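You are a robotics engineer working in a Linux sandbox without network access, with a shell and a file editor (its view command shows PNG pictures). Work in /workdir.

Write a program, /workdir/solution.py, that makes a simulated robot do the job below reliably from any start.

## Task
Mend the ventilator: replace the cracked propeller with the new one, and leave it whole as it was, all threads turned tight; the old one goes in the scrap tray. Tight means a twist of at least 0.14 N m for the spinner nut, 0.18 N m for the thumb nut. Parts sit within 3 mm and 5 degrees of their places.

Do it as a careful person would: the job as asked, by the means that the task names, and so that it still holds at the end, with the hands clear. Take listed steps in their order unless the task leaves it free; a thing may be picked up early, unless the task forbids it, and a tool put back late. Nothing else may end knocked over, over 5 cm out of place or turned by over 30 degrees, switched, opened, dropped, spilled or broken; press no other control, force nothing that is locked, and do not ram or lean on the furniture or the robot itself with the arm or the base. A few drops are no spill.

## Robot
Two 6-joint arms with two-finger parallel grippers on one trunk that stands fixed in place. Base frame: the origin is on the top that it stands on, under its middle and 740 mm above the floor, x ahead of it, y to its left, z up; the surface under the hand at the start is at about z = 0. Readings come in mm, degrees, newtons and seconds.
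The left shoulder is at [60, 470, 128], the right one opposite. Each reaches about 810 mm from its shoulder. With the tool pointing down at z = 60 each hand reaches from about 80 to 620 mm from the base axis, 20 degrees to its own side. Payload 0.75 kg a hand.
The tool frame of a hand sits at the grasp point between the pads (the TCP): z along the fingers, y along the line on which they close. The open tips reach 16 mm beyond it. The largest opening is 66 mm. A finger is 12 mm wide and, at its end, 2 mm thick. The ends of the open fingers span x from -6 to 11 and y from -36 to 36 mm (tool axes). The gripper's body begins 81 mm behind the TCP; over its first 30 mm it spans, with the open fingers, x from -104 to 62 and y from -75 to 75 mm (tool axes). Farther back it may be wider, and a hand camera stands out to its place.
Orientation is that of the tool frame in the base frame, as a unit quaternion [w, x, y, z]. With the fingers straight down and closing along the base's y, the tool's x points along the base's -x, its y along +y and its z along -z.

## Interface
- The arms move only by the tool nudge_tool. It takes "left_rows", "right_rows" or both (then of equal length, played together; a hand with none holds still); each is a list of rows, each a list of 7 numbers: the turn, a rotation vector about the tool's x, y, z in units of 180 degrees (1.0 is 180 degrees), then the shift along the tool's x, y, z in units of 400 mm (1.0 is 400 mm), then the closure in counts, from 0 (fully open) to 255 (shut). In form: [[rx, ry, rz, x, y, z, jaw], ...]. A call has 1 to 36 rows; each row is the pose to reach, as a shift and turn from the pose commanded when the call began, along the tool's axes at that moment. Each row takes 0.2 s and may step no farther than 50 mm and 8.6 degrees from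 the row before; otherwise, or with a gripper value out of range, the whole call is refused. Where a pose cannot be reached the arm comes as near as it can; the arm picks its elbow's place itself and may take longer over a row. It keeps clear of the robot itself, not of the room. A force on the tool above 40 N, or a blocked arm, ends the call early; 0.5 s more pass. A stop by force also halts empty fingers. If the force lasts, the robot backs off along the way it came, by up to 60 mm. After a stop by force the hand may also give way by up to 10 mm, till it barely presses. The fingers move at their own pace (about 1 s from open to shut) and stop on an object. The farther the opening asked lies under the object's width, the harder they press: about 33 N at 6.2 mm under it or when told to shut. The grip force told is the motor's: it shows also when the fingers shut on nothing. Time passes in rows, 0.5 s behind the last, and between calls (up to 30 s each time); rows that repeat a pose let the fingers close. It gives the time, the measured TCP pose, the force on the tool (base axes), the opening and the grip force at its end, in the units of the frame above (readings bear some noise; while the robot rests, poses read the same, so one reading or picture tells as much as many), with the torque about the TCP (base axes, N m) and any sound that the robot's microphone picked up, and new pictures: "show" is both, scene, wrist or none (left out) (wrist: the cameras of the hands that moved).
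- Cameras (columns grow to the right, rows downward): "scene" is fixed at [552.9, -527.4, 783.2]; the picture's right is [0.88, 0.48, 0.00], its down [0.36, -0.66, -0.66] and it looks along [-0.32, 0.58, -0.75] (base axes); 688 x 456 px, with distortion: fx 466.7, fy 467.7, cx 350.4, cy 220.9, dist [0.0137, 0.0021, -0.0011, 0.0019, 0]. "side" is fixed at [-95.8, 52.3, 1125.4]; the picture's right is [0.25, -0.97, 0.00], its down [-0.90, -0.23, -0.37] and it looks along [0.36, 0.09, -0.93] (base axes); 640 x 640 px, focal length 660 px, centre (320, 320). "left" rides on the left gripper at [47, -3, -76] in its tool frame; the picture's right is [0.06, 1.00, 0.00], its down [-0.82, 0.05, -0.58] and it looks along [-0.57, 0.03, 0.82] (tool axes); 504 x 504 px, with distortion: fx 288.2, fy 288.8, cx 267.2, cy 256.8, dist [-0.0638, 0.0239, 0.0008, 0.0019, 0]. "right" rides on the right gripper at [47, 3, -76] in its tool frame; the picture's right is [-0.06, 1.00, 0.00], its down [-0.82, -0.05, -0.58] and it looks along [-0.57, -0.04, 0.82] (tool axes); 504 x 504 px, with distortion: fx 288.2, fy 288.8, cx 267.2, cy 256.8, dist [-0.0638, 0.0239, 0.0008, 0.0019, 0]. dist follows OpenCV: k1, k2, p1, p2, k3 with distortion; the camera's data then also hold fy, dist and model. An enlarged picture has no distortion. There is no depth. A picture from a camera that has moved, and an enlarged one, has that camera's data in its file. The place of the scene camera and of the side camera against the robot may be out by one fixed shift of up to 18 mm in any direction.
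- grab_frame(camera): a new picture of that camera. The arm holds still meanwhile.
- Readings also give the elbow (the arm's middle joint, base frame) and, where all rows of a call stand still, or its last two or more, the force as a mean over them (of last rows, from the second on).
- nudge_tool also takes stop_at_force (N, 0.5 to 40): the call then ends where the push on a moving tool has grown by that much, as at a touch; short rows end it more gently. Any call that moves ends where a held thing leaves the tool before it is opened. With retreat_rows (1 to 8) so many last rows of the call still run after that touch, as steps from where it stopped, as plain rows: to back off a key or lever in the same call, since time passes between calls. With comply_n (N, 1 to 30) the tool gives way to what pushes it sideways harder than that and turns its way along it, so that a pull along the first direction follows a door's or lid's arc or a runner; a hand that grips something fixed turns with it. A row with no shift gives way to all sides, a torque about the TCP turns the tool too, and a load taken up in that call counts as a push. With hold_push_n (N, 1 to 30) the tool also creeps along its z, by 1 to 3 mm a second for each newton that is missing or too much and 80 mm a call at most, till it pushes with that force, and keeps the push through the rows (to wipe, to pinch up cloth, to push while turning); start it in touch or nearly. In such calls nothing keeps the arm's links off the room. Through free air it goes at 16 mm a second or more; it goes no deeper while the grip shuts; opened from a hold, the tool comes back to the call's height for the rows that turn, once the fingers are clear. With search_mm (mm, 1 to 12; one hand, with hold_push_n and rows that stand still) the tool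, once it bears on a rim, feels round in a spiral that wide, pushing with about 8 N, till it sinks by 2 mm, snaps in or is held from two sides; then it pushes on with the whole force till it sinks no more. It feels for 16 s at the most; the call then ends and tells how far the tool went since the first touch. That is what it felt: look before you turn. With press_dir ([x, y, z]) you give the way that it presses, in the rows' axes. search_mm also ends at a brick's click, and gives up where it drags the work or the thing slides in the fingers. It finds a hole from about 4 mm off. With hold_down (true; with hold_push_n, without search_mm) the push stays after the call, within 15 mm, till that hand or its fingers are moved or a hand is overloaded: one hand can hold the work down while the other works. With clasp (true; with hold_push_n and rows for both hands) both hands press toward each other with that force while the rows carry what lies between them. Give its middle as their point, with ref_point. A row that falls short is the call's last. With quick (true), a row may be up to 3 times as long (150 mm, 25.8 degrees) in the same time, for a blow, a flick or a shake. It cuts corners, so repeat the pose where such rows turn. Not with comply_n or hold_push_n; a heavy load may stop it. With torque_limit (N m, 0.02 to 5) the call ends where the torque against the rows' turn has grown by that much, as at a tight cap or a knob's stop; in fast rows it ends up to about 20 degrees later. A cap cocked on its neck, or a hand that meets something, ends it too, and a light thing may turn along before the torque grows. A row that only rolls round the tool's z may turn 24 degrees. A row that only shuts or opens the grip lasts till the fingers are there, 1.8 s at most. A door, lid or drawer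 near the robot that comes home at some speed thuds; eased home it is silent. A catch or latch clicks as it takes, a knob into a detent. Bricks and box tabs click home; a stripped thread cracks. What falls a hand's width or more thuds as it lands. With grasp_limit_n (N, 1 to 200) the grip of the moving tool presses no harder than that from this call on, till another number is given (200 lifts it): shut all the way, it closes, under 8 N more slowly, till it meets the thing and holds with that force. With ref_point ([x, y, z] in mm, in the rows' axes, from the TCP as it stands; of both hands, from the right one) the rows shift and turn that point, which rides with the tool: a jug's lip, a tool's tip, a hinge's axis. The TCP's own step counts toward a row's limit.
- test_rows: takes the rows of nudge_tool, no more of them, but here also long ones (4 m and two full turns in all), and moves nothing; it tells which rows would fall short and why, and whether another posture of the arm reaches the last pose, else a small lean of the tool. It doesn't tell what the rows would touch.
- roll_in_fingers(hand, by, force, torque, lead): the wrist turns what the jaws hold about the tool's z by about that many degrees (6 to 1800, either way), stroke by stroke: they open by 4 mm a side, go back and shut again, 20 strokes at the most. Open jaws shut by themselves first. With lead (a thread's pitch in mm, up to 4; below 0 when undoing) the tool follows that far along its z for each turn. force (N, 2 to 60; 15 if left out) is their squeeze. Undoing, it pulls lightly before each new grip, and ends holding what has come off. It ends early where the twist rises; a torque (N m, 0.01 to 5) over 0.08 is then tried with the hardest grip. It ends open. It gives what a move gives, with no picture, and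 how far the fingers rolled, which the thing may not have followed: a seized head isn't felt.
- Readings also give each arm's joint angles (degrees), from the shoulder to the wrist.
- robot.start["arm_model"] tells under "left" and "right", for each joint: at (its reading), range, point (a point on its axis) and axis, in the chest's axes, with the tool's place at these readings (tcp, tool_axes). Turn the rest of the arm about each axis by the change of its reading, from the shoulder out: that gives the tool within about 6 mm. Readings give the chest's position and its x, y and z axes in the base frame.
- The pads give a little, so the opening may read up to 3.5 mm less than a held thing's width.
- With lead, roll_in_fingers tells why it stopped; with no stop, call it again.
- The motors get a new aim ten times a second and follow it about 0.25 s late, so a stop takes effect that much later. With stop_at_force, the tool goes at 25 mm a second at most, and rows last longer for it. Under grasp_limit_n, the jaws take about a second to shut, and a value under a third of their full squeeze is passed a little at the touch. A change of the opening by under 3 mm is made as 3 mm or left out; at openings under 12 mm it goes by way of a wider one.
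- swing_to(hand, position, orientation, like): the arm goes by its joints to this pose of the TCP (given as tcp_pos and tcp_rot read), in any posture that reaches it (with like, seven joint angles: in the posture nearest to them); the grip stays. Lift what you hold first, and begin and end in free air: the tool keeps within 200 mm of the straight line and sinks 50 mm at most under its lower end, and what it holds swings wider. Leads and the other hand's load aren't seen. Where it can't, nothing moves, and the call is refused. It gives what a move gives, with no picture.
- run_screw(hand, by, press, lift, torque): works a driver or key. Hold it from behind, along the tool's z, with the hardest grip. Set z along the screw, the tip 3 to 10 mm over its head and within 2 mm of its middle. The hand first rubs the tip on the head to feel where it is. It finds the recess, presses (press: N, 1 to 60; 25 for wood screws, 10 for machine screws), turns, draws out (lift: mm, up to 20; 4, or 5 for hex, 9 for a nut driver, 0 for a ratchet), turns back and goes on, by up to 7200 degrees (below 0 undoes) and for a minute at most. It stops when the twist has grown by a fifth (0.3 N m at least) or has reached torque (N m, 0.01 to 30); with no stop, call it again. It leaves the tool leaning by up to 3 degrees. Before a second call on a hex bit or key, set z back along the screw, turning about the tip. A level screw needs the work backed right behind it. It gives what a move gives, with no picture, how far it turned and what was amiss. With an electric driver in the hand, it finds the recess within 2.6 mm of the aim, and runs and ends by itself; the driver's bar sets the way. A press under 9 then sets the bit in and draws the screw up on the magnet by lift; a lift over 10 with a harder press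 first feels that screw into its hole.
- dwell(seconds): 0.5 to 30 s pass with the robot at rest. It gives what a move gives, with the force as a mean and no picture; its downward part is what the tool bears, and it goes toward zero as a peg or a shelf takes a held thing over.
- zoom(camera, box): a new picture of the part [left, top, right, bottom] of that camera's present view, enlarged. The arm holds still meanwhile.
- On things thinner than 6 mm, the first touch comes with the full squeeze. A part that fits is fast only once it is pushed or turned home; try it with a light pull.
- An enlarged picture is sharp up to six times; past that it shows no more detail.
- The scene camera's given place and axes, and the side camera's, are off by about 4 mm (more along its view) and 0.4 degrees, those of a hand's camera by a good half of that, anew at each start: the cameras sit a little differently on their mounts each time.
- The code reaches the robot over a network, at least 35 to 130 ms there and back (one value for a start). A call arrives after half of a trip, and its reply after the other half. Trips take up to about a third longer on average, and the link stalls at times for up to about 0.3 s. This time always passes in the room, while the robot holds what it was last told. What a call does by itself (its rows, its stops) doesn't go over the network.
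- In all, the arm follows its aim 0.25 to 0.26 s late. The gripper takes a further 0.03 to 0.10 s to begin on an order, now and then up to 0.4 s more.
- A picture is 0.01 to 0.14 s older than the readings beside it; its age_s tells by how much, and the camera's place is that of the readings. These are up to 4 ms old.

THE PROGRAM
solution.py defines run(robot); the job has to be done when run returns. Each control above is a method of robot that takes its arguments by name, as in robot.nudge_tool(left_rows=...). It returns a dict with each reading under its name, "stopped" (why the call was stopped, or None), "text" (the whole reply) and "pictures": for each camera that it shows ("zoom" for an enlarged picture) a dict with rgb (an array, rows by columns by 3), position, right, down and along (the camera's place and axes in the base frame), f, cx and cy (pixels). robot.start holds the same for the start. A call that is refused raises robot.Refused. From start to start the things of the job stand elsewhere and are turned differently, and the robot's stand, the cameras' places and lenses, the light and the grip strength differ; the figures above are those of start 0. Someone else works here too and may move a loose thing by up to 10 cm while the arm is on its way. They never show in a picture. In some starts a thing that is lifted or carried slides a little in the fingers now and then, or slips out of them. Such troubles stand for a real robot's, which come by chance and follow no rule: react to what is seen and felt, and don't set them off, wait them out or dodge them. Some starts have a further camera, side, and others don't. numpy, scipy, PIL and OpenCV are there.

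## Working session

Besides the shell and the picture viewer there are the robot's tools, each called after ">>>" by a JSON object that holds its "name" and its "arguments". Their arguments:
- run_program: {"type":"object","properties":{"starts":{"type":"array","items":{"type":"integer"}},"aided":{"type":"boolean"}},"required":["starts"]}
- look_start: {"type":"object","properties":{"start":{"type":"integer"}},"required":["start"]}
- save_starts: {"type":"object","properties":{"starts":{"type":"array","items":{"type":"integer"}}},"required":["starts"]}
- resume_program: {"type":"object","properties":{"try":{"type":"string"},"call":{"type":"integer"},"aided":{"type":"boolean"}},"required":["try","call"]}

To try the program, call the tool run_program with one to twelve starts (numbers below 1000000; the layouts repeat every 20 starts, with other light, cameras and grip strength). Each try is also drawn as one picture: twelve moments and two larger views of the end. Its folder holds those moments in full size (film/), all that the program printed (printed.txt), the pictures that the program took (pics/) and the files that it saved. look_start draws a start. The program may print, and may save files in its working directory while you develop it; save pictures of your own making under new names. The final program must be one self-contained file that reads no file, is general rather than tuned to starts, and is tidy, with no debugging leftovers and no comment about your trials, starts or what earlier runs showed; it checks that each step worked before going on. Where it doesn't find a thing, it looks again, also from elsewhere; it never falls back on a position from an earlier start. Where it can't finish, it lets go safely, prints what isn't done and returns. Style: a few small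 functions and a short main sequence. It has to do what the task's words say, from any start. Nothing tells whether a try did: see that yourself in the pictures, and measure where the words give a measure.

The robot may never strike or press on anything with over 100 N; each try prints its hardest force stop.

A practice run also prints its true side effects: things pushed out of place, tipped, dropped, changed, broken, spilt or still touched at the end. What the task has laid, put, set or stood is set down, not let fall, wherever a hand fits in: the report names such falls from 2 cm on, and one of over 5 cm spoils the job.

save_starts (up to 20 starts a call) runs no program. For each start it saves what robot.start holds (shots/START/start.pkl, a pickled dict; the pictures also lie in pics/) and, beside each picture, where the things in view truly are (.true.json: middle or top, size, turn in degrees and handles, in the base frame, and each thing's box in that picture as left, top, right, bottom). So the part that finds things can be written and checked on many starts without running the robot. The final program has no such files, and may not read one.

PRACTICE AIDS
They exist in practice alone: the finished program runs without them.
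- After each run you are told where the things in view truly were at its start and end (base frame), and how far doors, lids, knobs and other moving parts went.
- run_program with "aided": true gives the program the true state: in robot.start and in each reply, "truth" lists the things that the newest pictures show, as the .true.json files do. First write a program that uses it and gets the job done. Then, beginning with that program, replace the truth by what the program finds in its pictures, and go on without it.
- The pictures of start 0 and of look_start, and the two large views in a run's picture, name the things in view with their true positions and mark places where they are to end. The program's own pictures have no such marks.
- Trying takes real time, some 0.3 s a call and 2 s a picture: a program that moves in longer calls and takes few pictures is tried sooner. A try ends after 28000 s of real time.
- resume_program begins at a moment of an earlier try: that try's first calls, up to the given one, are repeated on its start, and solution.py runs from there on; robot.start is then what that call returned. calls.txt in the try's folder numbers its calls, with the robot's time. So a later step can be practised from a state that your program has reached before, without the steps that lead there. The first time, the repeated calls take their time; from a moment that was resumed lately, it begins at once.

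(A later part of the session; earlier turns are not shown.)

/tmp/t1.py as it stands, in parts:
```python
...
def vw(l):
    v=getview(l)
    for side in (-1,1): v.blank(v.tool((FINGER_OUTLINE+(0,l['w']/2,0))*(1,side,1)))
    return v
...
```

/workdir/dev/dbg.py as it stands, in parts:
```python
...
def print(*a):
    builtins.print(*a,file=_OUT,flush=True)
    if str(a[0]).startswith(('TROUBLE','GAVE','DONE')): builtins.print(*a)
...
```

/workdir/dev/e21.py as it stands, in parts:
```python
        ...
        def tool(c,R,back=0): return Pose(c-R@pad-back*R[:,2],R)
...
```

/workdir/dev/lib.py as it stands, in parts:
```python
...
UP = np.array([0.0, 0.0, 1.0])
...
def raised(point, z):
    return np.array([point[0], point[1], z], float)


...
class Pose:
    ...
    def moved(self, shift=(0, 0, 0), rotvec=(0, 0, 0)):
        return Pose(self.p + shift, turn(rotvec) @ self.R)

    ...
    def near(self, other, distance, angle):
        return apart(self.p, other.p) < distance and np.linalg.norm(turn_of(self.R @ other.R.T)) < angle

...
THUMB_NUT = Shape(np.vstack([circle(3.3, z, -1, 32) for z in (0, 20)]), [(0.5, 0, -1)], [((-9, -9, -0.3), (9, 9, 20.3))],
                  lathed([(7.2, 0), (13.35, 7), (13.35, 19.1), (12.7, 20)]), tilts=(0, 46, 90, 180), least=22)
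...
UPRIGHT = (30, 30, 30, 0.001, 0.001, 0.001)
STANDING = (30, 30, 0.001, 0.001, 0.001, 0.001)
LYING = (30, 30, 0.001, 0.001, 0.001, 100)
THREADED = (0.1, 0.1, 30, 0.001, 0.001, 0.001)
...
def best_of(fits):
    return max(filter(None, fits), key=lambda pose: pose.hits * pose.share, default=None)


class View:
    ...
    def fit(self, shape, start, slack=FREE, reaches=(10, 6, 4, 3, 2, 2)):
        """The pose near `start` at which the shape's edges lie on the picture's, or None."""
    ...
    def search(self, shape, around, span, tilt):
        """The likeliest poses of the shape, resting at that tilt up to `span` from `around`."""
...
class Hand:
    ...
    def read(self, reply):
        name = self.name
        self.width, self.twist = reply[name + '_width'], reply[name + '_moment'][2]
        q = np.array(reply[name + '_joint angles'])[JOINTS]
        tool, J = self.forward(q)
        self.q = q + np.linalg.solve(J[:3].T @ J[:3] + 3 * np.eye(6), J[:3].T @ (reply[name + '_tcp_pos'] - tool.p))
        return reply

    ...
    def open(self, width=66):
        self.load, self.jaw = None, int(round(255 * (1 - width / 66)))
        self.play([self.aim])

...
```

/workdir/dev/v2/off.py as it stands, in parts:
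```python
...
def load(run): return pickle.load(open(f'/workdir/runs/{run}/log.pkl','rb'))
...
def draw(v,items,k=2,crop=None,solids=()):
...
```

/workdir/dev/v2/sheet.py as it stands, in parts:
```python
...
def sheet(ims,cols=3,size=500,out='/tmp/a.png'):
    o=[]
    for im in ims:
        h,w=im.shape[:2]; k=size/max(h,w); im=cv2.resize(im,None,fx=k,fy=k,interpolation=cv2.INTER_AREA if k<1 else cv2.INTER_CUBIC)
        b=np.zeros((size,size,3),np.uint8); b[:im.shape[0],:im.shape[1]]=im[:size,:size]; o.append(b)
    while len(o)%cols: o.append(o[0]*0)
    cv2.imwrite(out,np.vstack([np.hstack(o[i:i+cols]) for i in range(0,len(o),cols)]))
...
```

```bash
cd /workdir && cat > /tmp/t6.py <<'E'
import pickle,numpy as np
np.set_printoptions(precision=2,suppress=True,linewidth=200)
R=pickle.load(open('/tmp/fp.pkl','rb'))
for name in ('thumb nut','spinner nut'):
    A=[r for r in R if r['name']==name]
    pos=[r for r in A if r['dist']<30 and r['t'][0][2]<30]
    best={}
    for r in pos:
        k=r['run'],r['i']
        if k not in best or r['match']>best[k]['match']: best[k]=r
    pos=list(best.values()); neg=[r for r in A if r['dist']>45]
    print(name,len(pos),len(neg))
    for lab,S in (('pos',pos),('neg',neg)):
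        for f,fn in dict(match=lambda r:r['match'],hits=lambda r:r['hits'],vis=lambda r:r['vis'],auc=lambda r:r['auc'],inn25=lambda r:r['inn'][1],inn50=lambda r:r['inn'][2],c=lambda r:r['inn'][1]-r['out'][3],c50=lambda r:r['inn'][2]-r['out'][2],
                 br=lambda r:r['rgb'][2]/max(r['rgb'][0],1),gr=lambda r:r['rgb'][1]/max(r['rgb'][0],1),R=lambda r:r['rgb'][0]).items():
            print('  ',lab,f.ljust(6),np.percentile([fn(r) for r in S],[0,1,5,25,50,75,95,99,100]))
    for r in sorted(neg,key=lambda r:-r['auc'])[:25]: print('    neg',r['run'],r['i'],r['tilt'],r['m'],f"match {r['match']:.2f} h{r['hits']} auc {r['auc']:.2f} vis {r['vis']:.2f}",r['rgb'],r['inn'],r['out'])
    for r in sorted(pos,key=lambda r:r['auc'])[:8]: print('    pos',r['run'],r['i'],r['tilt'],r['m'],f"match {r['match']:.2f} h{r['hits']} auc {r['auc']:.2f} vis {r['vis']:.2f}",r['rgb'],r['inn'],r['out'])
    print('   wrong tilt:',[(r['run'],r['i'],r['tilt'],r['t'][1],round(r['h'])) for r in pos if abs(r['tilt']-r['t'][1])>12])
E
python3 /tmp/t6.py
```

```text
thumb nut 128 292
   pos match  [0.46 0.49 0.58 0.64 0.71 0.77 0.86 0.91 0.94]
   pos hits   [ 23.    31.24  50.35  76.5   89.5   96.   100.   105.19 109.  ]
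   pos vis    [0.36 0.61 1.   1.   1.   1.   1.   1.   1.  ]
   pos auc    [0.56 0.6  0.81 1.   1.   1.   1.   1.   1.  ]
   pos inn25  [-67.01 -61.62 -36.34  28.65  36.86  43.06  52.98  59.13  61.97]
   pos inn50  [-35.38 -27.62 -11.8   33.61  40.58  45.17  55.21  62.22  63.29]
   pos c      [-29.2  -22.91   3.    46.03  66.93  76.4   91.55 106.61 107.63]
   pos c50    [ 18.9   20.77  29.68  61.5   76.59  85.46 101.03 117.53 122.32]
   pos br     [0.09 0.1  0.11 0.16 0.18 0.24 0.6  0.62 0.64]
   pos gr     [0.68 0.68 0.69 0.7  0.73 0.77 1.   1.05 1.07]
   pos R      [ 36.22  42.05  78.68 113.83 137.49 176.56 254.78 255.   255.  ]
   neg match  [0.31 0.34 0.36 0.42 0.48 0.56 0.64 0.69 0.73]
   neg hits   [29.   29.   31.   38.   49.   54.   61.   70.09 78.  ]
   neg vis    [0.85 0.95 1.   1.   1.   1.   1.   1.   1.  ]
   neg auc    [0.55 0.57 0.61 0.74 0.86 0.95 0.98 1.   1.  ]
   neg inn25  [-100.99  -91.35  -59.55  -39.14  -28.9    -6.2    11.37   15.53   21.1 ]
   neg inn50  [-72.74 -52.3  -41.3  -29.43 -20.46   7.07  15.28  17.98  22.45]
   neg c      [-56.07 -33.38 -23.02  -6.24   4.92  28.94  54.05  61.18  91.03]
   neg c50    [  0.9    1.95   6.53  19.65  38.92  54.97  71.41  96.79 122.52]
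   neg br     [0.3  0.3  0.32 0.42 0.8  0.94 1.1  1.38 1.73]
   neg gr     [0.67 0.67 0.69 0.75 0.99 1.09 1.17 1.28 1.42]
   neg R      [ 21.74  27.94  45.63  64.7   72.26  83.1  110.73 128.9  170.44]
    neg 029_start11 16 90 [325.88  83.98  13.35] match 0.52 h36 auc 1.00 vis 1.00 [132.81  96.98  48.59] [13.4  15.69 18.03 19.72 20.39] [-89.67 -88.28 -63.47 -37.93   0.21]
    neg 029_start14 16 90 [338.19  96.56  13.35] match 0.46 h33 auc 1.00 vis 1.00 [92.67 65.08 33.83] [ 6.92  9.22 11.88 13.52 14.15] [-58.19 -56.49 -43.08 -30.66  -6.04]
    neg 029_start5 16 90 [257.13  20.9   13.35] match 0.60 h52 auc 1.00 vis 1.00 [88.12 68.91 46.82] [-17.16 -10.29  -2.13   4.54   8.47] [-71.06 -68.22 -64.71 -51.9  -30.01]
    neg 029_start1 17 90 [387.43  94.09  13.35] match 0.50 h35 auc 1.00 vis 1.00 [126.84  88.91  44.96] [13.42 14.89 18.02 20.61 21.37] [-80.01 -77.41 -56.57 -31.8    3.3 ]
    neg 043_start4 10 90 [153.86 -88.68  13.35] match 0.54 h51 auc 1.00 vis 1.00 [66.8  64.35 50.87] [-35.28 -19.8  -17.54 -11.73  -9.32] [-65.28 -63.83 -59.46 -52.53 -45.33]
    neg 041_start1 45 90 [384.19 177.48  13.35] match 0.48 h29 auc 0.99 vis 1.00 [74.25 70.64 57.83] [-28.59 -25.81 -20.64 -16.43 -11.07] [-83.49 -80.94 -74.76 -46.45 -30.62]
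    neg 041_start113 16 90 [300.92 -32.44  13.35] match 0.61 h52 auc 0.99 vis 1.00 [92.77 67.98 37.16] [-7.51  0.81  7.24 13.76 16.79] [-51.5  -49.82 -46.14 -35.11 -20.85]
    neg 041_start6 16 90 [265.22  77.82  13.35] match 0.59 h47 auc 0.99 vis 1.00 [92.87 69.63 41.88] [-15.32  -3.58   4.5   12.69  14.78] [-54.92 -52.92 -50.49 -38.91 -23.28]
    neg 029_start11 16 90 [356.7   69.21  13.35] match 0.65 h52 auc 0.99 vis 1.00 [118.1   89.24  50.19] [-12.2   -2.85   7.02  15.18  17.06] [-71.66 -69.02 -63.47 -47.11 -22.64]
    neg 029_start15 16 90 [256.75  18.92  13.35] match 0.57 h50 auc 0.99 vis 1.00 [128.87 107.48  78.23] [-47.02 -24.73 -12.6   -1.55   2.91] [-123.14 -120.56 -112.34  -85.83  -55.6 ]
    neg 029_start3 16 90 [353.94  74.72  13.35] match 0.66 h53 auc 0.99 vis 1.00 [90.16 66.35 39.32] [-15.61  -2.64   5.87  11.8   14.29] [-56.39 -54.21 -51.   -40.51 -23.9 ]
    neg 041_start1 17 90 [418.5   80.58  13.35] match 0.61 h50 auc 0.99 vis 1.00 [110.63  83.01  48.63] [-17.52  -1.08   9.24  16.6   18.55] [-63.88 -60.23 -55.68 -44.49 -26.09]
    neg 029_start1 17 90 [419.18  80.01  13.35] match 0.70 h51 auc 0.99 vis 1.00 [107.45  81.67  47.38] [-15.67  -2.71   6.73  16.02  18.38] [-61.66 -59.08 -55.05 -39.53 -23.71]
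    neg 043_start4 18 90 [162.47 -12.72  13.35] match 0.49 h38 auc 0.99 vis 1.00 [32.1  34.94 33.08] [-25.76 -21.8  -17.71 -13.07 -11.04] [-65.76 -63.57 -58.22 -54.54 -28.75]
    neg 029_start11 16 90 [354.56  69.27  13.35] match 0.53 h46 auc 0.99 vis 1.00 [111.78  87.58  47.86] [-27.41  -9.97   8.02  16.2   18.74] [-75.64 -70.7  -59.82 -48.73 -30.85]
    neg 041_start8 16 90 [426.13  38.03  13.35] match 0.64 h52 auc 0.98 vis 1.00 [82.18 63.55 38.21] [-23.76  -5.71   2.51   8.98  11.11] [-57.9  -55.02 -53.21 -43.66 -25.38]
    neg 041_start119 16 90 [264.21 -20.8   13.35] match 0.53 h48 auc 0.98 vis 1.00 [89.77 72.68 48.61] [-29.81 -11.23   0.19   7.93  10.38] [-65.32 -64.03 -61.6  -50.34 -31.09]
    neg 041_start4 16 90 [200.5   21.94  13.35] match 0.61 h52 auc 0.98 vis 1.00 [74.09 61.4  37.92] [-24.53 -12.21   2.95   8.1    9.04] [-62.   -60.52 -57.51 -47.2  -26.63]
    neg 043_start4 30 90 [154.98  -6.65  13.35] match 0.49 h32 auc 0.98 vis 1.00 [28.8  28.44 25.  ] [-17.4  -15.65 -13.26 -11.16  -5.85] [-65.02 -62.   -57.88 -40.29 -33.95]
    neg 029_start12 17 90 [408.56  75.88  13.35] match 0.61 h52 auc 0.98 vis 1.00 [68.47 58.91 37.86] [-25.82  -9.72   0.17   7.32   8.86] [-55.87 -54.43 -51.38 -43.38 -25.55]
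    neg 043_start4 32 90 [178.24 -71.11  13.35] match 0.73 h57 auc 0.98 vis 1.00 [66.8  65.75 54.34] [-28.95 -22.93 -20.38 -17.57 -14.14] [-65.38 -61.3  -57.86 -45.7  -29.84]
    neg 029_start14 16 90 [371.21  80.33  13.35] match 0.69 h56 auc 0.98 vis 1.00 [82.92 64.37 41.55] [-17.21  -8.13  -0.56   5.41  10.23] [-52.14 -50.9  -47.93 -37.55 -21.3 ]
    neg 029_start4 16 90 [200.46  19.96  13.35] match 0.58 h50 auc 0.98 vis 1.00 [79.3  63.86 41.89] [-26.31 -10.92  -1.01   6.57   8.37] [-62.82 -61.01 -58.82 -47.32 -28.34]
    neg 029_start6 16 90 [264.66  76.13  13.35] match 0.60 h52 auc 0.98 vis 1.00 [95.4  73.29 44.54] [-22.89  -5.7    4.34  10.35  14.55] [-54.55 -52.85 -50.72 -39.16 -23.36]
    neg 029_start1 17 90 [417.07  80.13  13.35] match 0.52 h45 auc 0.98 vis 1.00 [107.46  81.28  47.12] [-27.78 -14.68   8.    17.62  19.84] [-62.07 -59.66 -52.87 -42.36 -25.53]
    pos 041_start6 34 46 [174.32 281.85  12.82] match 0.56 h81 auc 0.56 vis 1.00 [255.   254.63 155.54] [-72.67 -55.78 -27.8  -13.    -5.49] [-50.49 -49.55 -46.7  -30.39  -8.51]
    pos 041_start1 34 46 [327.97 281.71  12.82] match 0.60 h84 auc 0.58 vis 1.00 [254.31 253.45 153.9 ] [-77.67 -63.78 -26.5  -11.75  -2.47] [-50.55 -49.76 -48.09 -34.59 -15.1 ]
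    pos 041_start113 39 46 [216.93 168.8   12.82] match 0.64 h84 auc 0.65 vis 1.00 [254.84 254.61 155.29] [-60.7  -48.56 -27.13  -4.46   7.68] [-50.88 -49.33 -47.59 -40.53 -14.7 ]
    pos 036_start113 18 90 [258.38 174.73  13.35] match 0.59 h46 auc 0.71 vis 1.00 [69.65 59.1  32.3 ] [-66.57 -44.02  -7.38  11.59  25.68] [-42.84 -41.06 -38.17 -27.82 -16.63]
    pos 036_start113 30 180 [253.05 172.47   9.  ] match 0.48 h57 auc 0.76 vis 1.00 [78.56 63.02 24.07] [-61.94 -33.1    3.96  20.52  29.93] [-40.41 -39.73 -37.53 -35.76  -9.09]
    pos 029_start15 33 90 [204.35 222.3   13.35] match 0.53 h55 auc 0.77 vis 1.00 [254.29 254.2  161.95] [-78.04 -67.01 -35.38 -14.58  -1.34] [-83.32 -76.95 -72.1  -62.97 -37.23]
    pos 029_start5 34 90 [203.76 226.25  13.35] match 0.55 h57 auc 0.80 vis 1.00 [222.37 218.26 131.49] [-49.94 -41.47 -20.25  -3.95   2.33] [-54.32 -50.92 -47.79 -39.88 -18.32]
    pos 041_start4 33 46 [120.76 225.57  12.82] match 0.61 h80 auc 0.81 vis 1.00 [226.39 221.27 135.62] [-46.8  -37.54 -22.09  -4.88   4.57] [-50.23 -49.16 -47.24 -41.16 -18.44]
   wrong tilt: [('029_start1', 35, 46, 0, 200), ('029_start1', 47, 180, 0, 200), ('029_start10', 33, 180, 0, 200), ('029_start11', 33, 46, 0, 198), ('029_start12', 42, 90, 0, 199), ('029_start12', 55, 180, 0, 205), ('029_start15', 33, 90, 0, 202), ('029_start15', 45, 180, 0, 202), ('029_start15', 51, 180, 0, 199), ('029_start3', 40, 90, 0, 198), ('029_start3', 52, 180, 0, 202), ('029_start4', 39, 46, 0, 201), ('029_start4', 51, 180, 0, 203), ('029_start5', 34, 90, 0, 200), ('029_start5', 46, 180, 0, 202), ('029_start6', 33, 46, 0, 201), ('029_start6', 39, 90, 0, 200), ('029_start6', 51, 180, 0, 204), ('029_start9', 35, 90, 0, 200), ('029_start9', 48, 90, 0, 203), ('036_start113', 0, 90, 0, 198), ('036_start113', 17, 90, 0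, 51), ('036_start113', 18, 90, 0, 118), ('036_start113', 30, 180, 0, 118), ('039_start113', 0, 90, 0, 204), ('039_start113', 7, 46, 90, 201), ('041_start1', 34, 46, 0, 199), ('041_start1', 46, 180, 0, 203), ('041_start113', 39, 46, 0, 198), ('041_start113', 47, 90, 0, 202), ('041_start119', 33, 46, 0, 199), ('041_start119', 45, 180, 0, 205), ('041_start4', 33, 46, 0, 200), ('041_start4', 45, 90, 0, 202), ('041_start6', 34, 46, 0, 200), ('041_start6', 46, 180, 0, 199), ('041_start8', 33, 90, 0, 198), ('043_start4', 0, 90, 0, 202)]
spinner nut 107 116
   pos match  [0.58 0.65 0.69 0.74 0.8  0.88 0.93 0.94 0.95]
   pos hits   [55.   57.   58.   63.   69.   71.   88.1  91.88 98.  ]
   pos vis    [1. 1. 1. 1. 1. 1. 1. 1. 1.]
   pos auc    [1. 1. 1. 1. 1. 1. 1. 1. 1.]
   pos inn25  [38.03 40.85 44.34 57.32 65.48 76.16 84.99 87.63 87.74]
   pos inn50  [43.57 43.87 48.32 60.84 70.56 79.03 89.35 91.13 91.89]
   pos c      [29.9  30.17 35.67 49.13 55.9  62.   69.27 70.73 71.63]
   pos c50    [37.01 37.84 40.87 55.12 61.21 67.34 73.83 74.97 75.38]
   pos br     [0.71 0.71 0.75 0.8  0.82 0.85 0.92 0.97 1.  ]
   pos gr     [0.89 0.9  0.92 0.93 0.95 0.96 0.99 1.   1.  ]
   pos R      [116.14 118.38 126.02 180.59 196.82 216.68 245.51 253.86 254.4 ]
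   neg match  [0.31 0.35 0.39 0.45 0.5  0.56 0.66 0.73 0.82]
   neg hits   [23.   23.15 25.   39.   46.   54.   63.5  71.85 78.  ]
   neg vis    [0.32 0.33 0.47 1.   1.   1.   1.   1.   1.  ]
   neg auc    [0.13 0.19 0.24 0.78 0.86 0.95 0.99 1.   1.  ]
   neg inn25  [-35.03 -34.22 -27.57  40.3   66.15  77.91  87.03  90.1   90.45]
   neg inn50  [-28.99 -25.38 -20.88  57.27  68.26  79.08  89.    91.44  91.77]
   neg c      [-46.58 -41.09 -35.81  -1.05  10.81  16.9   46.9   58.36  58.6 ]
   neg c50    [-32.88 -29.2  -25.28  29.47  38.9   55.53  72.58  80.63  81.92]
   neg br     [0.24 0.24 0.28 0.69 0.75 0.82 0.86 0.97 1.02]
   neg gr     [0.76 0.76 0.78 0.9  0.92 0.96 1.03 1.11 1.14]
   neg R      [ 76.85  80.38 107.53 164.67 192.6  205.4  232.63 254.7  254.9 ]
    neg 029_start14 51 90 [265.2  143.92  16.  ] match 0.74 h34 auc 1.00 vis 0.57 [218.17 199.85 165.47] [85.52 86.15 87.06 87.77 88.05] [10.38 11.7  13.64 27.55 38.88]
    neg 029_start7 45 90 [263.67 140.6   16.  ] match 0.82 h28 auc 1.00 vis 0.40 [215.69 205.65 168.89] [59.93 64.91 76.1  77.35 77.69] [ 6.14  6.89  7.88 11.04 26.47]
    neg 029_start14 51 180 [266.96 141.22  14.  ] match 0.58 h23 auc 1.00 vis 0.47 [218.12 200.14 165.45] [85.05 86.21 87.03 87.82 88.32] [10.82 12.19 14.46 27.79 40.95]
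    neg 029_start14 51 0 [267.31 137.01  11.  ] match 0.59 h23 auc 1.00 vis 0.46 [218.41 200.29 165.84] [85.2  86.13 87.02 87.82 88.36] [10.88 12.05 14.4  28.12 47.09]
    neg 029_start14 51 90 [266.92 143.93  16.  ] match 0.65 h24 auc 1.00 vis 0.47 [218.24 200.17 165.7 ] [84.87 86.09 87.01 87.89 88.54] [11.07 12.01 15.23 28.58 40.22]
    neg 029_start14 51 90 [266.93 143.95  16.  ] match 0.64 h25 auc 1.00 vis 0.47 [218.33 200.13 165.59] [84.83 86.09 87.   87.9  88.53] [11.05 11.96 14.95 28.68 40.37]
    neg 029_start4 50 90 [202.42  49.33  16.  ] match 0.48 h41 auc 0.99 vis 1.00 [191.77 184.3  157.42] [63.93 65.29 66.54 67.44 69.18] [-15.65  14.01  26.8   48.16  60.93]
    neg 029_start9 17 90 [199.1  46.3  16. ] match 0.70 h52 auc 0.99 vis 1.00 [193.   185.02 164.58] [64.65 65.17 67.33 68.02 68.81] [ 0.58  5.56 33.25 49.07 60.42]
    neg 029_start9 46 90 [201.39  49.59  16.  ] match 0.67 h62 auc 0.99 vis 1.00 [200.78 192.46 170.4 ] [67.78 68.66 70.37 71.81 73.  ] [-24.07 -19.75   4.18  50.6   66.76]
    neg 029_start9 16 90 [203.27  46.97  16.  ] match 0.44 h43 auc 0.99 vis 1.00 [192.29 184.45 164.02] [64.57 66.04 67.21 68.34 69.69] [ 0.2   1.86 38.55 54.67 64.08]
    neg 029_start9 47 90 [197.36  47.8   16.  ] match 0.43 h34 auc 0.98 vis 1.00 [216.41 208.15 185.  ] [67.37 73.71 75.16 75.89 76.55] [-22.41 -18.68  15.79  44.65  63.13]
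    neg 041_start113 52 90 [301.3   -4.16  16.  ] match 0.45 h41 auc 0.98 vis 1.00 [223.08 201.48 162.09] [89.67 90.45 91.76 93.14 94.55] [-17.64  -7.31  39.06  76.28  88.58]
    neg 029_start4 16 90 [202.94  46.81  16.  ] match 0.42 h38 auc 0.98 vis 1.00 [190.51 183.37 155.93] [62.03 64.9  66.04 67.35 68.53] [-2.24 -0.56 28.1  53.18 61.38]
    neg 029_start3 51 90 [348.23 100.5   16.  ] match 0.44 h43 auc 0.98 vis 1.00 [214.61 193.94 161.13] [83.8  87.24 89.58 92.29 95.58] [-17.06 -13.12  28.06  62.78  81.5 ]
    neg 041_start113 16 90 [297.87  -5.62  16.  ] match 0.47 h33 auc 0.98 vis 1.00 [216.31 195.93 158.01] [81.22 87.85 88.98 90.78 92.  ] [-8.37 -5.21  9.46 64.9  84.76]
    neg 041_start113 16 90 [297.82  -4.79  16.  ] match 0.48 h38 auc 0.97 vis 1.00 [215.85 195.67 156.71] [85.11 86.97 89.07 90.4  91.58] [-4.86 -0.69  7.15 64.67 84.78]
    neg 029_start4 50 90 [197.51  50.9   16.  ] match 0.60 h47 auc 0.97 vis 1.00 [191.36 184.11 157.7 ] [58.04 65.7  66.82 67.56 68.99] [-21.16 -17.08  18.15  44.71  60.2 ]
    neg 029_start9 46 90 [194.8   48.19  16.  ] match 0.42 h36 auc 0.97 vis 1.00 [202.76 194.42 173.27] [65.86 69.44 70.43 71.58 72.94] [-21.    -4.35  17.01  51.98  65.78]
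    neg 029_start3 16 90 [350.61 101.37  16.  ] match 0.42 h34 auc 0.97 vis 1.00 [212.95 192.26 159.92] [85.34 86.88 88.7  90.55 93.48] [-6.9  -1.72 13.34 72.52 82.57]
    neg 029_start3 16 90 [351.37 102.12  16.  ] match 0.48 h36 auc 0.97 vis 1.00 [212.02 191.62 159.32] [85.37 86.43 88.08 89.32 94.25] [-0.54  3.35 22.4  69.74 82.02]
    neg 041_start113 52 90 [297.06  -5.04  16.  ] match 0.41 h34 auc 0.97 vis 1.00 [222.71 202.53 163.41] [89.21 90.33 91.77 93.78 96.44] [-16.86  -8.12  28.36  71.85  87.1 ]
    neg 029_start12 55 90 [307.65 140.39  16.  ] match 0.67 h37 auc 0.97 vis 0.62 [196.34 189.38 160.58] [65.63 66.02 66.83 67.86 68.65] [ 5.51  7.16  9.75 21.44 39.7 ]
    neg 029_start12 55 90 [307.67 140.41  16.  ] match 0.67 h36 auc 0.97 vis 0.62 [196.23 189.47 160.62] [65.62 65.99 66.77 67.84 68.65] [ 5.46  7.23  9.64 21.54 39.72]
    neg 029_start9 16 90 [195.97  47.87  16.  ] match 0.45 h43 auc 0.97 vis 1.00 [192.82 185.26 164.52] [61.97 65.69 66.97 68.83 69.5 ] [ 4.03 11.34 18.76 49.42 64.34]
    neg 029_start9 17 90 [193.54  48.94  16.  ] match 0.64 h66 auc 0.97 vis 1.00 [193.49 185.09 164.97] [63.66 64.39 67.22 68.07 68.32] [ 6.58  8.86 13.22 44.43 61.78]
    pos 029_start1 35 0 [434.03 282.79  11.  ] match 0.94 h74 auc 1.00 vis 1.00 [246.87 232.27 196.79] [77.39 87.74 89.64 91.7  93.28] [12.98 15.06 16.09 17.84 18.81]
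    pos 029_start1 36 0 [434.5  283.23  11.  ] match 0.85 h70 auc 1.00 vis 1.00 [249.2  234.17 197.97] [80.02 84.69 90.47 92.45 93.57] [13.91 14.93 15.66 17.11 18.64]
    pos 029_start1 37 0 [434.3  283.27  11.  ] match 0.74 h60 auc 1.00 vis 1.00 [219.25 204.33 171.06] [73.1  79.19 84.4  88.13 90.81] [11.47 12.2  13.5  15.1  16.86]
    pos 029_start10 33 0 [447.45 243.69  11.  ] match 0.89 h69 auc 1.00 vis 1.00 [230.96 211.25 181.24] [77.93 85.73 91.89 94.01 95.9 ] [14.7  16.85 18.04 19.49 20.1 ]
    pos 029_start10 34 0 [447.27 243.81  11.  ] match 0.77 h77 auc 1.00 vis 1.00 [205.36 188.35 162.09] [75.18 78.94 82.22 85.04 86.41] [13.05 14.02 15.02 16.67 17.49]
    pos 029_start10 35 0 [447.74 243.72  11.  ] match 0.73 h63 auc 1.00 vis 1.00 [192.55 176.6  152.84] [66.78 71.15 77.01 81.85 86.03] [11.98 12.45 13.56 15.2  16.95]
    pos 029_start11 33 0 [375.81 273.58  11.  ] match 0.91 h67 auc 1.00 vis 1.00 [251.35 245.01 206.86] [70.4  76.72 79.64 83.47 84.35] [ 9.68 10.99 12.11 14.15 14.75]
    pos 029_start11 34 0 [375.72 273.01  11.  ] match 0.80 h76 auc 1.00 vis 1.00 [236.13 229.04 194.43] [74.65 76.89 78.41 78.97 79.37] [ 8.63  9.48 10.48 11.58 13.1 ]
   wrong tilt: []
```

```bash
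cd /workdir && cat /tmp/t3.py; cat > /tmp/t7.py <<'E'
exec(open('/tmp/t1.py').read().split("if __name__")[0])
R=pickle.load(open('/tmp/fp.pkl','rb')); P=[]
for run,i in [('041_start6',34),('041_start113',39),('029_start15',33),('029_start9',35),('043_start4',0),('041_start4',45),('041_start1',46),('039_start113',7),('036_start113',17),('036_start113',18),('036_start113',30),('029_start12',42)]:
    r=max([r for r in R if r['run']==run and r['i']==i and r['name']=='thumb nut' and r['dist']<30],key=lambda r:r['match'])
    v=vw(load(run)[i]); v.tag=f'{run} {i}'
    P.append(draw(v,[],5,(r['m'],30)))
    print(run,i,[(q['tilt'],round(q['match'],2),q['hits']) for q in R if q['run']==run and q['i']==i and q['name']=='thumb nut' and q['dist']<30])
sheet(P,6,260)
E
python3 /tmp/t7.py
```

```text
exec(open('/tmp/t1.py').read().split("if __name__")[0])
import glob
OLD={}; exec(open('/workdir/dev/v2/lib.py').read(),OLD)
res={}
for d in sorted(glob.glob('/workdir/runs/029_*')+glob.glob('/workdir/runs/031_*')):
    L=load(d.split('/')[-1]); prev=None
    for i,l in enumerate(L):
        if 'held' in l and 'nut' in l['held'][0]:
            n='THUMB_NUT' if 'thumb' in l['held'][0] else 'SPINNER'
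            v=vw(l); vo=OLD['View'](l['pic']); vo.pose=v.pose; vo.clear=v.clear
            known=v.tool@Pose(*l['held'][1:])
            a=best_of(vo.fit(OLD[n],known.moved(-s*UP),UPRIGHT) for s in (0,4,8,12)); b=best_of(v.fit(globals()[n],known.moved(-s*UP),UPRIGHT) for s in (0,4,8,12))
            first='held' not in L[i-1]
            res.setdefault((n,l['tag'][:5],first),[]).append([*(a.p-known.p if a else [np.nan]*3),*(b.p-known.p if b else [np.nan]*3),a.share if a else 0,b.share if b else 0])
        for n,st,r in l.get('fits',[])[:1]:
            if n in('THUMB_NUT','SPINNER') and st[0][2]>60 and 'held' not in l:
                v=vw(l); vo=OLD['View'](l['pic']); vo.pose=v.pose; vo.clear=v.clear; seat=Pose(*st)
                a=best_of(vo.fit(OLD[n],seat.moved(z*UP),THREADED,(5,3,2,2)) for z in (0,3,6)); b=best_of(v.fit(globals()[n],seat.moved(z*UP),THREADED,(5,3,2,2)) for z in (0,3,6))
                res.setdefault((n,'seat',0),[]).append([*(a.p-seat.p if a else [np.nan]*3),*(b.p-seat.p if b else [np.nan]*3),a.share if a else 0,b.share if b else 0])
for k,r in sorted(res.items()):
    r=np.array(r); print(k,len(r),'none',np.isnan(r[:,0]).sum(),np.isnan(r[:,3]).sum(),'\n   med',np.nanmedian(r,0),'sd',np.nanstd(r[:,:6],0),'diff sd',np.nanstd(r[:,3:6]-r[:,:3],0))
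041_start6 34 [(46, np.float64(0.56), 81), (90, np.float64(0.41), 35)]
041_start113 39 [(46, np.float64(0.64), 84), (46, np.float64(0.59), 87), (46, np.float64(0.63), 84), (46, np.float64(0.63), 97), (90, np.float64(0.54), 48), (90, np.float64(0.48), 70), (90, np.float64(0.56), 50), (90, np.float64(0.42), 57), (180, np.float64(0.4), 51), (180, np.float64(0.47), 58)]
029_start15 33 [(46, np.float64(0.45), 64), (90, np.float64(0.43), 35), (90, np.float64(0.53), 55), (90, np.float64(0.41), 33), (180, np.float64(0.34), 49)]
029_start9 35 [(0, np.float64(0.53), 72), (46, np.float64(0.45), 67), (46, np.float64(0.62), 81), (46, np.float64(0.53), 73), (46, np.float64(0.6), 79), (90, np.float64(0.59), 56), (90, np.float64(0.72), 62), (90, np.float64(0.46), 58), (90, np.float64(0.54), 47), (180, np.float64(0.48), 63)]
043_start4 0 [(0, np.float64(0.69), 98), (46, np.float64(0.54), 73), (46, np.float64(0.53), 74), (46, np.float64(0.53), 74), (46, np.float64(0.55), 76), (90, np.float64(0.8), 64), (90, np.float64(0.6), 58), (90, np.float64(0.57), 50), (90, np.float64(0.55), 46), (180, np.float64(0.64), 97)]
041_start4 45 [(0, np.float64(0.68), 101), (46, np.float64(0.58), 79), (46, np.float64(0.56), 74), (46, np.float64(0.53), 83), (46, np.float64(0.52), 71), (90, np.float64(0.63), 54), (90, np.float64(0.76), 61), (90, np.float64(0.61), 59), (90, np.float64(0.58), 46), (180, np.float64(0.63), 93)]
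041_start1 46 [(0, np.float64(0.65), 85), (46, np.float64(0.51), 69), (46, np.float64(0.51), 69), (46, np.float64(0.47), 62), (46, np.float64(0.47), 63), (90, np.float64(0.66), 52), (90, np.float64(0.6), 50), (90, np.float64(0.61), 50), (90, np.float64(0.65), 51), (180, np.float64(0.74), 89)]
039_start113 7 [(0, np.float64(0.55), 39), (46, np.float64(0.64), 39), (46, np.float64(0.55), 42), (46, np.float64(0.73), 51), (46, np.float64(0.59), 39), (90, np.float64(0.71), 40), (90, np.float64(0.44), 41), (90, np.float64(0.4), 36), (180, np.float64(0.56), 24)]
036_start113 17 [(90, np.float64(0.46), 23), (90, np.float64(0.45), 23)]
036_start113 18 [(0, np.float64(0.45), 60), (46, np.float64(0.39), 53), (46, np.float64(0.4), 37), (90, np.float64(0.34), 52), (90, np.float64(0.59), 46), (90, np.float64(0.45), 40), (180, np.float64(0.5), 58)]
036_start113 30 [(0, np.float64(0.47), 64), (46, np.float64(0.41), 56), (46, np.float64(0.46), 60), (46, np.float64(0.43), 54), (90, np.float64(0.43), 36), (90, np.float64(0.43), 44), (180, np.float64(0.48), 57)]
029_start12 42 [(0, np.float64(0.5), 62), (46, np.float64(0.53), 74), (46, np.float64(0.53), 72), (46, np.float64(0.53), 71), (46, np.float64(0.53), 73), (90, np.float64(0.5), 51), (90, np.float64(0.54), 48), (90, np.float64(0.54), 49), (90, np.float64(0.57), 51), (180, np.float64(0.51), 74)]
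```

View /tmp/a.png

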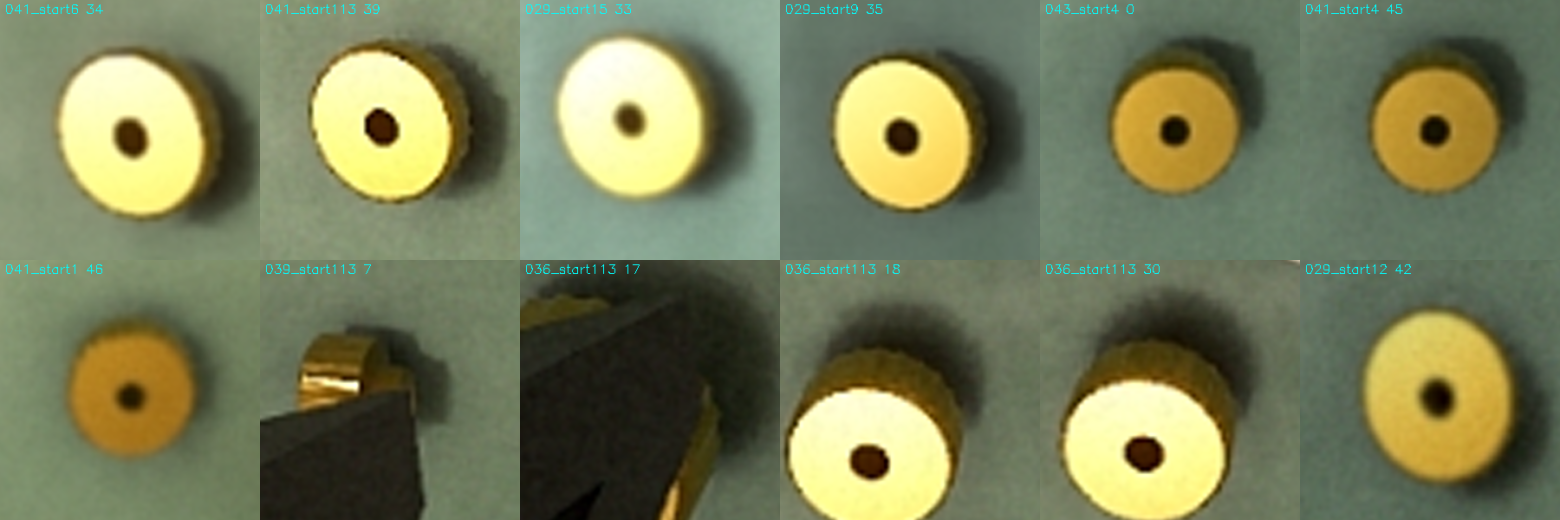

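```bash
cd /workdir && cat > /tmp/t8.py <<'E'
exec(open('/tmp/t1.py').read().split("if __name__")[0])
import glob
from multiprocessing import Pool
cv2.setNumThreads(1)
R=pickle.load(open('/tmp/fp.pkl','rb'))
best={}
for r in R:
    if r['name']=='thumb nut' and r['dist']<30 and r['t'][0][2]<30 and r['vis']>0.9:
        k=r['run'],r['i']
        if k not in best or r['match']>best[k]['match']: best[k]=r
CASES=[r for r in best.values() if r['tilt']!=0 or r['t'][1]>10 or r['i']%4==0]
def one(t):
    THUMB_NUT.tints=np.float32([t]); sh=THUMB_NUT; rows=[]; L={}
    for r in CASES:
        if r['run'] not in L: L={r['run']:load(r['run'])}
        v=vw(L[r['run']][r['i']]); b={}
        for tilt in sh.tilts:
            f=[v.fit(sh,p,LYING if tilt%180 else STANDING,(5,3,2,2)) for p in v.search(sh,Pose(raised(r['m'],0)),20,tilt)[:3]]
            b[tilt]=max([(p.match,p.hits) for p in f if p],default=(0,0))
        rows.append((r['run'],r['i'],r['h'],r['t'][1],b))
    res={}
    for d in sorted(glob.glob('/workdir/runs/029_*')+glob.glob('/workdir/runs/041_*')):
        L=load(d.split('/')[-1])
        for i,l in enumerate(L):
            if 'held' in l and 'thumb' in l['held'][0]:
                v=vw(l); known=v.tool@Pose(*l['held'][1:])
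                b=best_of(v.fit(sh,known.moved(-s*UP),UPRIGHT) for s in (0,4))
                res.setdefault((l['tag'][:5],'held' not in L[i-1]),[]).append([*(b.p-known.p if b else [np.nan]*3),b.share if b else 0,b.match if b else 0])
            for n,st,r in l.get('fits',[])[:1]:
                if n=='THUMB_NUT' and st[0][2]>60 and 'held' not in l:
                    v=vw(l); seat=Pose(*st); b=best_of(v.fit(sh,seat.moved(z*UP),THREADED,(5,3,2,2)) for z in (0,3))
                    res.setdefault(('seat',0),[]).append([*(b.p-seat.p if b else [np.nan]*3),b.share if b else 0,b.match if b else 0])
    return t,rows,res
if __name__=='__main__':
    print(len(CASES),flush=True)
    with Pool(2) as P: out=P.map(one,[(0.5,0,-1),(0.75,0,-1),(1,0,-1),(1.2,-0.5,-0.9)],1)
    pickle.dump(out,open('/tmp/tint.pkl','wb'))
    for t,rows,res in out:
        print('TINT',t)
        for far in (0,1):
            S=[r for r in rows if (r[2]>150)==far]; near=lambda r:min(r[4],key=lambda k:abs(k-r[3]))
            marg=np.array([r[4][near(r)][0]-max(v[0] for k,v in r[4].items() if k!=near(r)) for r in S]); m=np.array([r[4][near(r)][0] for r in S])
            print('  far' if far else '  near',len(S),'wrong',(marg<0).sum(),'margin',np.percentile(marg,[0,10,50]),'match',np.percentile(m,[0,10,50]))
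        for k,r in sorted(res.items()):
            r=np.array(r); print('  ',k,len(r),'none',np.isnan(r[:,0]).sum(),'med',np.nanmedian(r,0),'sd',np.nanstd(r[:,:3],0),'min share',r[:,3].min().round(2))
E
OMP_NUM_THREADS=1 OPENBLAS_NUM_THREADS=1 timeout 570 python3 /tmp/t8.py
```

```text
72
TINT (0.5, 0, -1)
  near 30 wrong 1 margin [-0.09  0.08  0.23] match [0.47 0.59 0.7 ]
  far 42 wrong 30 margin [-0.64 -0.56 -0.09] match [0.   0.   0.61]
   ('screw', False) 18 none 0 med [ 0.73  0.05 -1.17  0.57  0.52] sd [0.31 0.12 0.53] min share 0.55
   ('screw', True) 18 none 0 med [ 0.12 -0.14 -0.23  0.95  0.78] sd [0.31 0.39 0.42] min share 0.57
   ('seat', 0) 20 none 2 med [ 0.01 -0.03  0.07  0.93  0.7 ] sd [0.02 0.08 0.38] min share 0.0
   ('take ', False) 18 none 0 med [ 0.69  0.   -1.3   0.91  0.78] sd [0.31 0.09 0.63] min share 0.64
   ('take ', True) 18 none 0 med [ 0.11 -0.21  0.28  0.58  0.54] sd [0.44 0.36 0.51] min share 0.54
TINT (0.75, 0, -1)
  near 30 wrong 0 margin [0.01 0.11 0.26] match [0.54 0.61 0.77]
  far 42 wrong 20 margin [-0.15 -0.11  0.01] match [0.42 0.52 0.62]
   ('screw', False) 18 none 0 med [ 0.57  0.03 -0.8   0.63  0.6 ] sd [0.29 0.12 0.49] min share 0.55
   ('screw', True) 18 none 0 med [ 0.2  -0.11 -0.13  1.    0.88] sd [0.27 0.39 0.35] min share 0.99
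   ('seat', 0) 20 none 2 med [ 0.01 -0.03  0.2   1.    0.78] sd [0.02 0.11 0.38] min share 0.0
   ('take ', False) 18 none 0 med [ 0.66  0.07 -1.12  1.    0.84] sd [0.34 0.07 0.6 ] min share 0.95
   ('take ', True) 18 none 0 med [ 0.02 -0.3   0.18  0.83  0.73] sd [0.4  0.39 0.57] min share 0.55
TINT (1, 0, -1)
  near 30 wrong 1 margin [-0.04  0.11  0.27] match [0.54 0.61 0.75]
  far 42 wrong 21 margin [-0.13 -0.08  0.  ] match [0.49 0.55 0.63]
   ('screw', False) 18 none 0 med [ 0.37  0.01 -0.3   0.87  0.79] sd [0.28 0.09 0.44] min share 0.59
   ('screw', True) 18 none 0 med [ 0.11 -0.11 -0.06  1.    0.91] sd [0.26 0.38 0.32] min share 0.99
   ('seat', 0) 20 none 2 med [ 0.01 -0.03  0.27  1.    0.8 ] sd [0.02 0.12 0.4 ] min share 0.0
   ('take ', False) 18 none 0 med [ 0.6   0.08 -1.01  1.    0.86] sd [0.38 0.08 0.61] min share 0.99
   ('take ', True) 18 none 0 med [-0.12  0.02 -0.57  0.9   0.72] sd [0.46 0.59 0.86] min share 0.7
TINT (1.2, -0.5, -0.9)
  near 30 wrong 0 margin [0.   0.11 0.27] match [0.52 0.59 0.77]
  far 42 wrong 21 margin [-0.15 -0.1  -0.  ] match [0.42 0.52 0.63]
   ('screw', False) 18 none 0 med [ 0.47  0.02 -0.58  0.62  0.57] sd [0.29 0.11 0.48] min share 0.53
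   ('screw', True) 18 none 0 med [ 0.14 -0.14 -0.05  1.    0.89] sd [0.26 0.38 0.32] min share 0.99
   ('seat', 0) 20 none 2 med [ 0.01 -0.03  0.25  1.    0.8 ] sd [0.02 0.11 0.38] min share 0.0
   ('take ', False) 18 none 0 med [ 0.61  0.06 -1.01  1.    0.84] sd [0.34 0.07 0.6 ] min share 0.95
   ('take ', True) 18 none 0 med [-0.   -0.27  0.1   0.78  0.68] sd [0.4  0.39 0.57] min share 0.55
```

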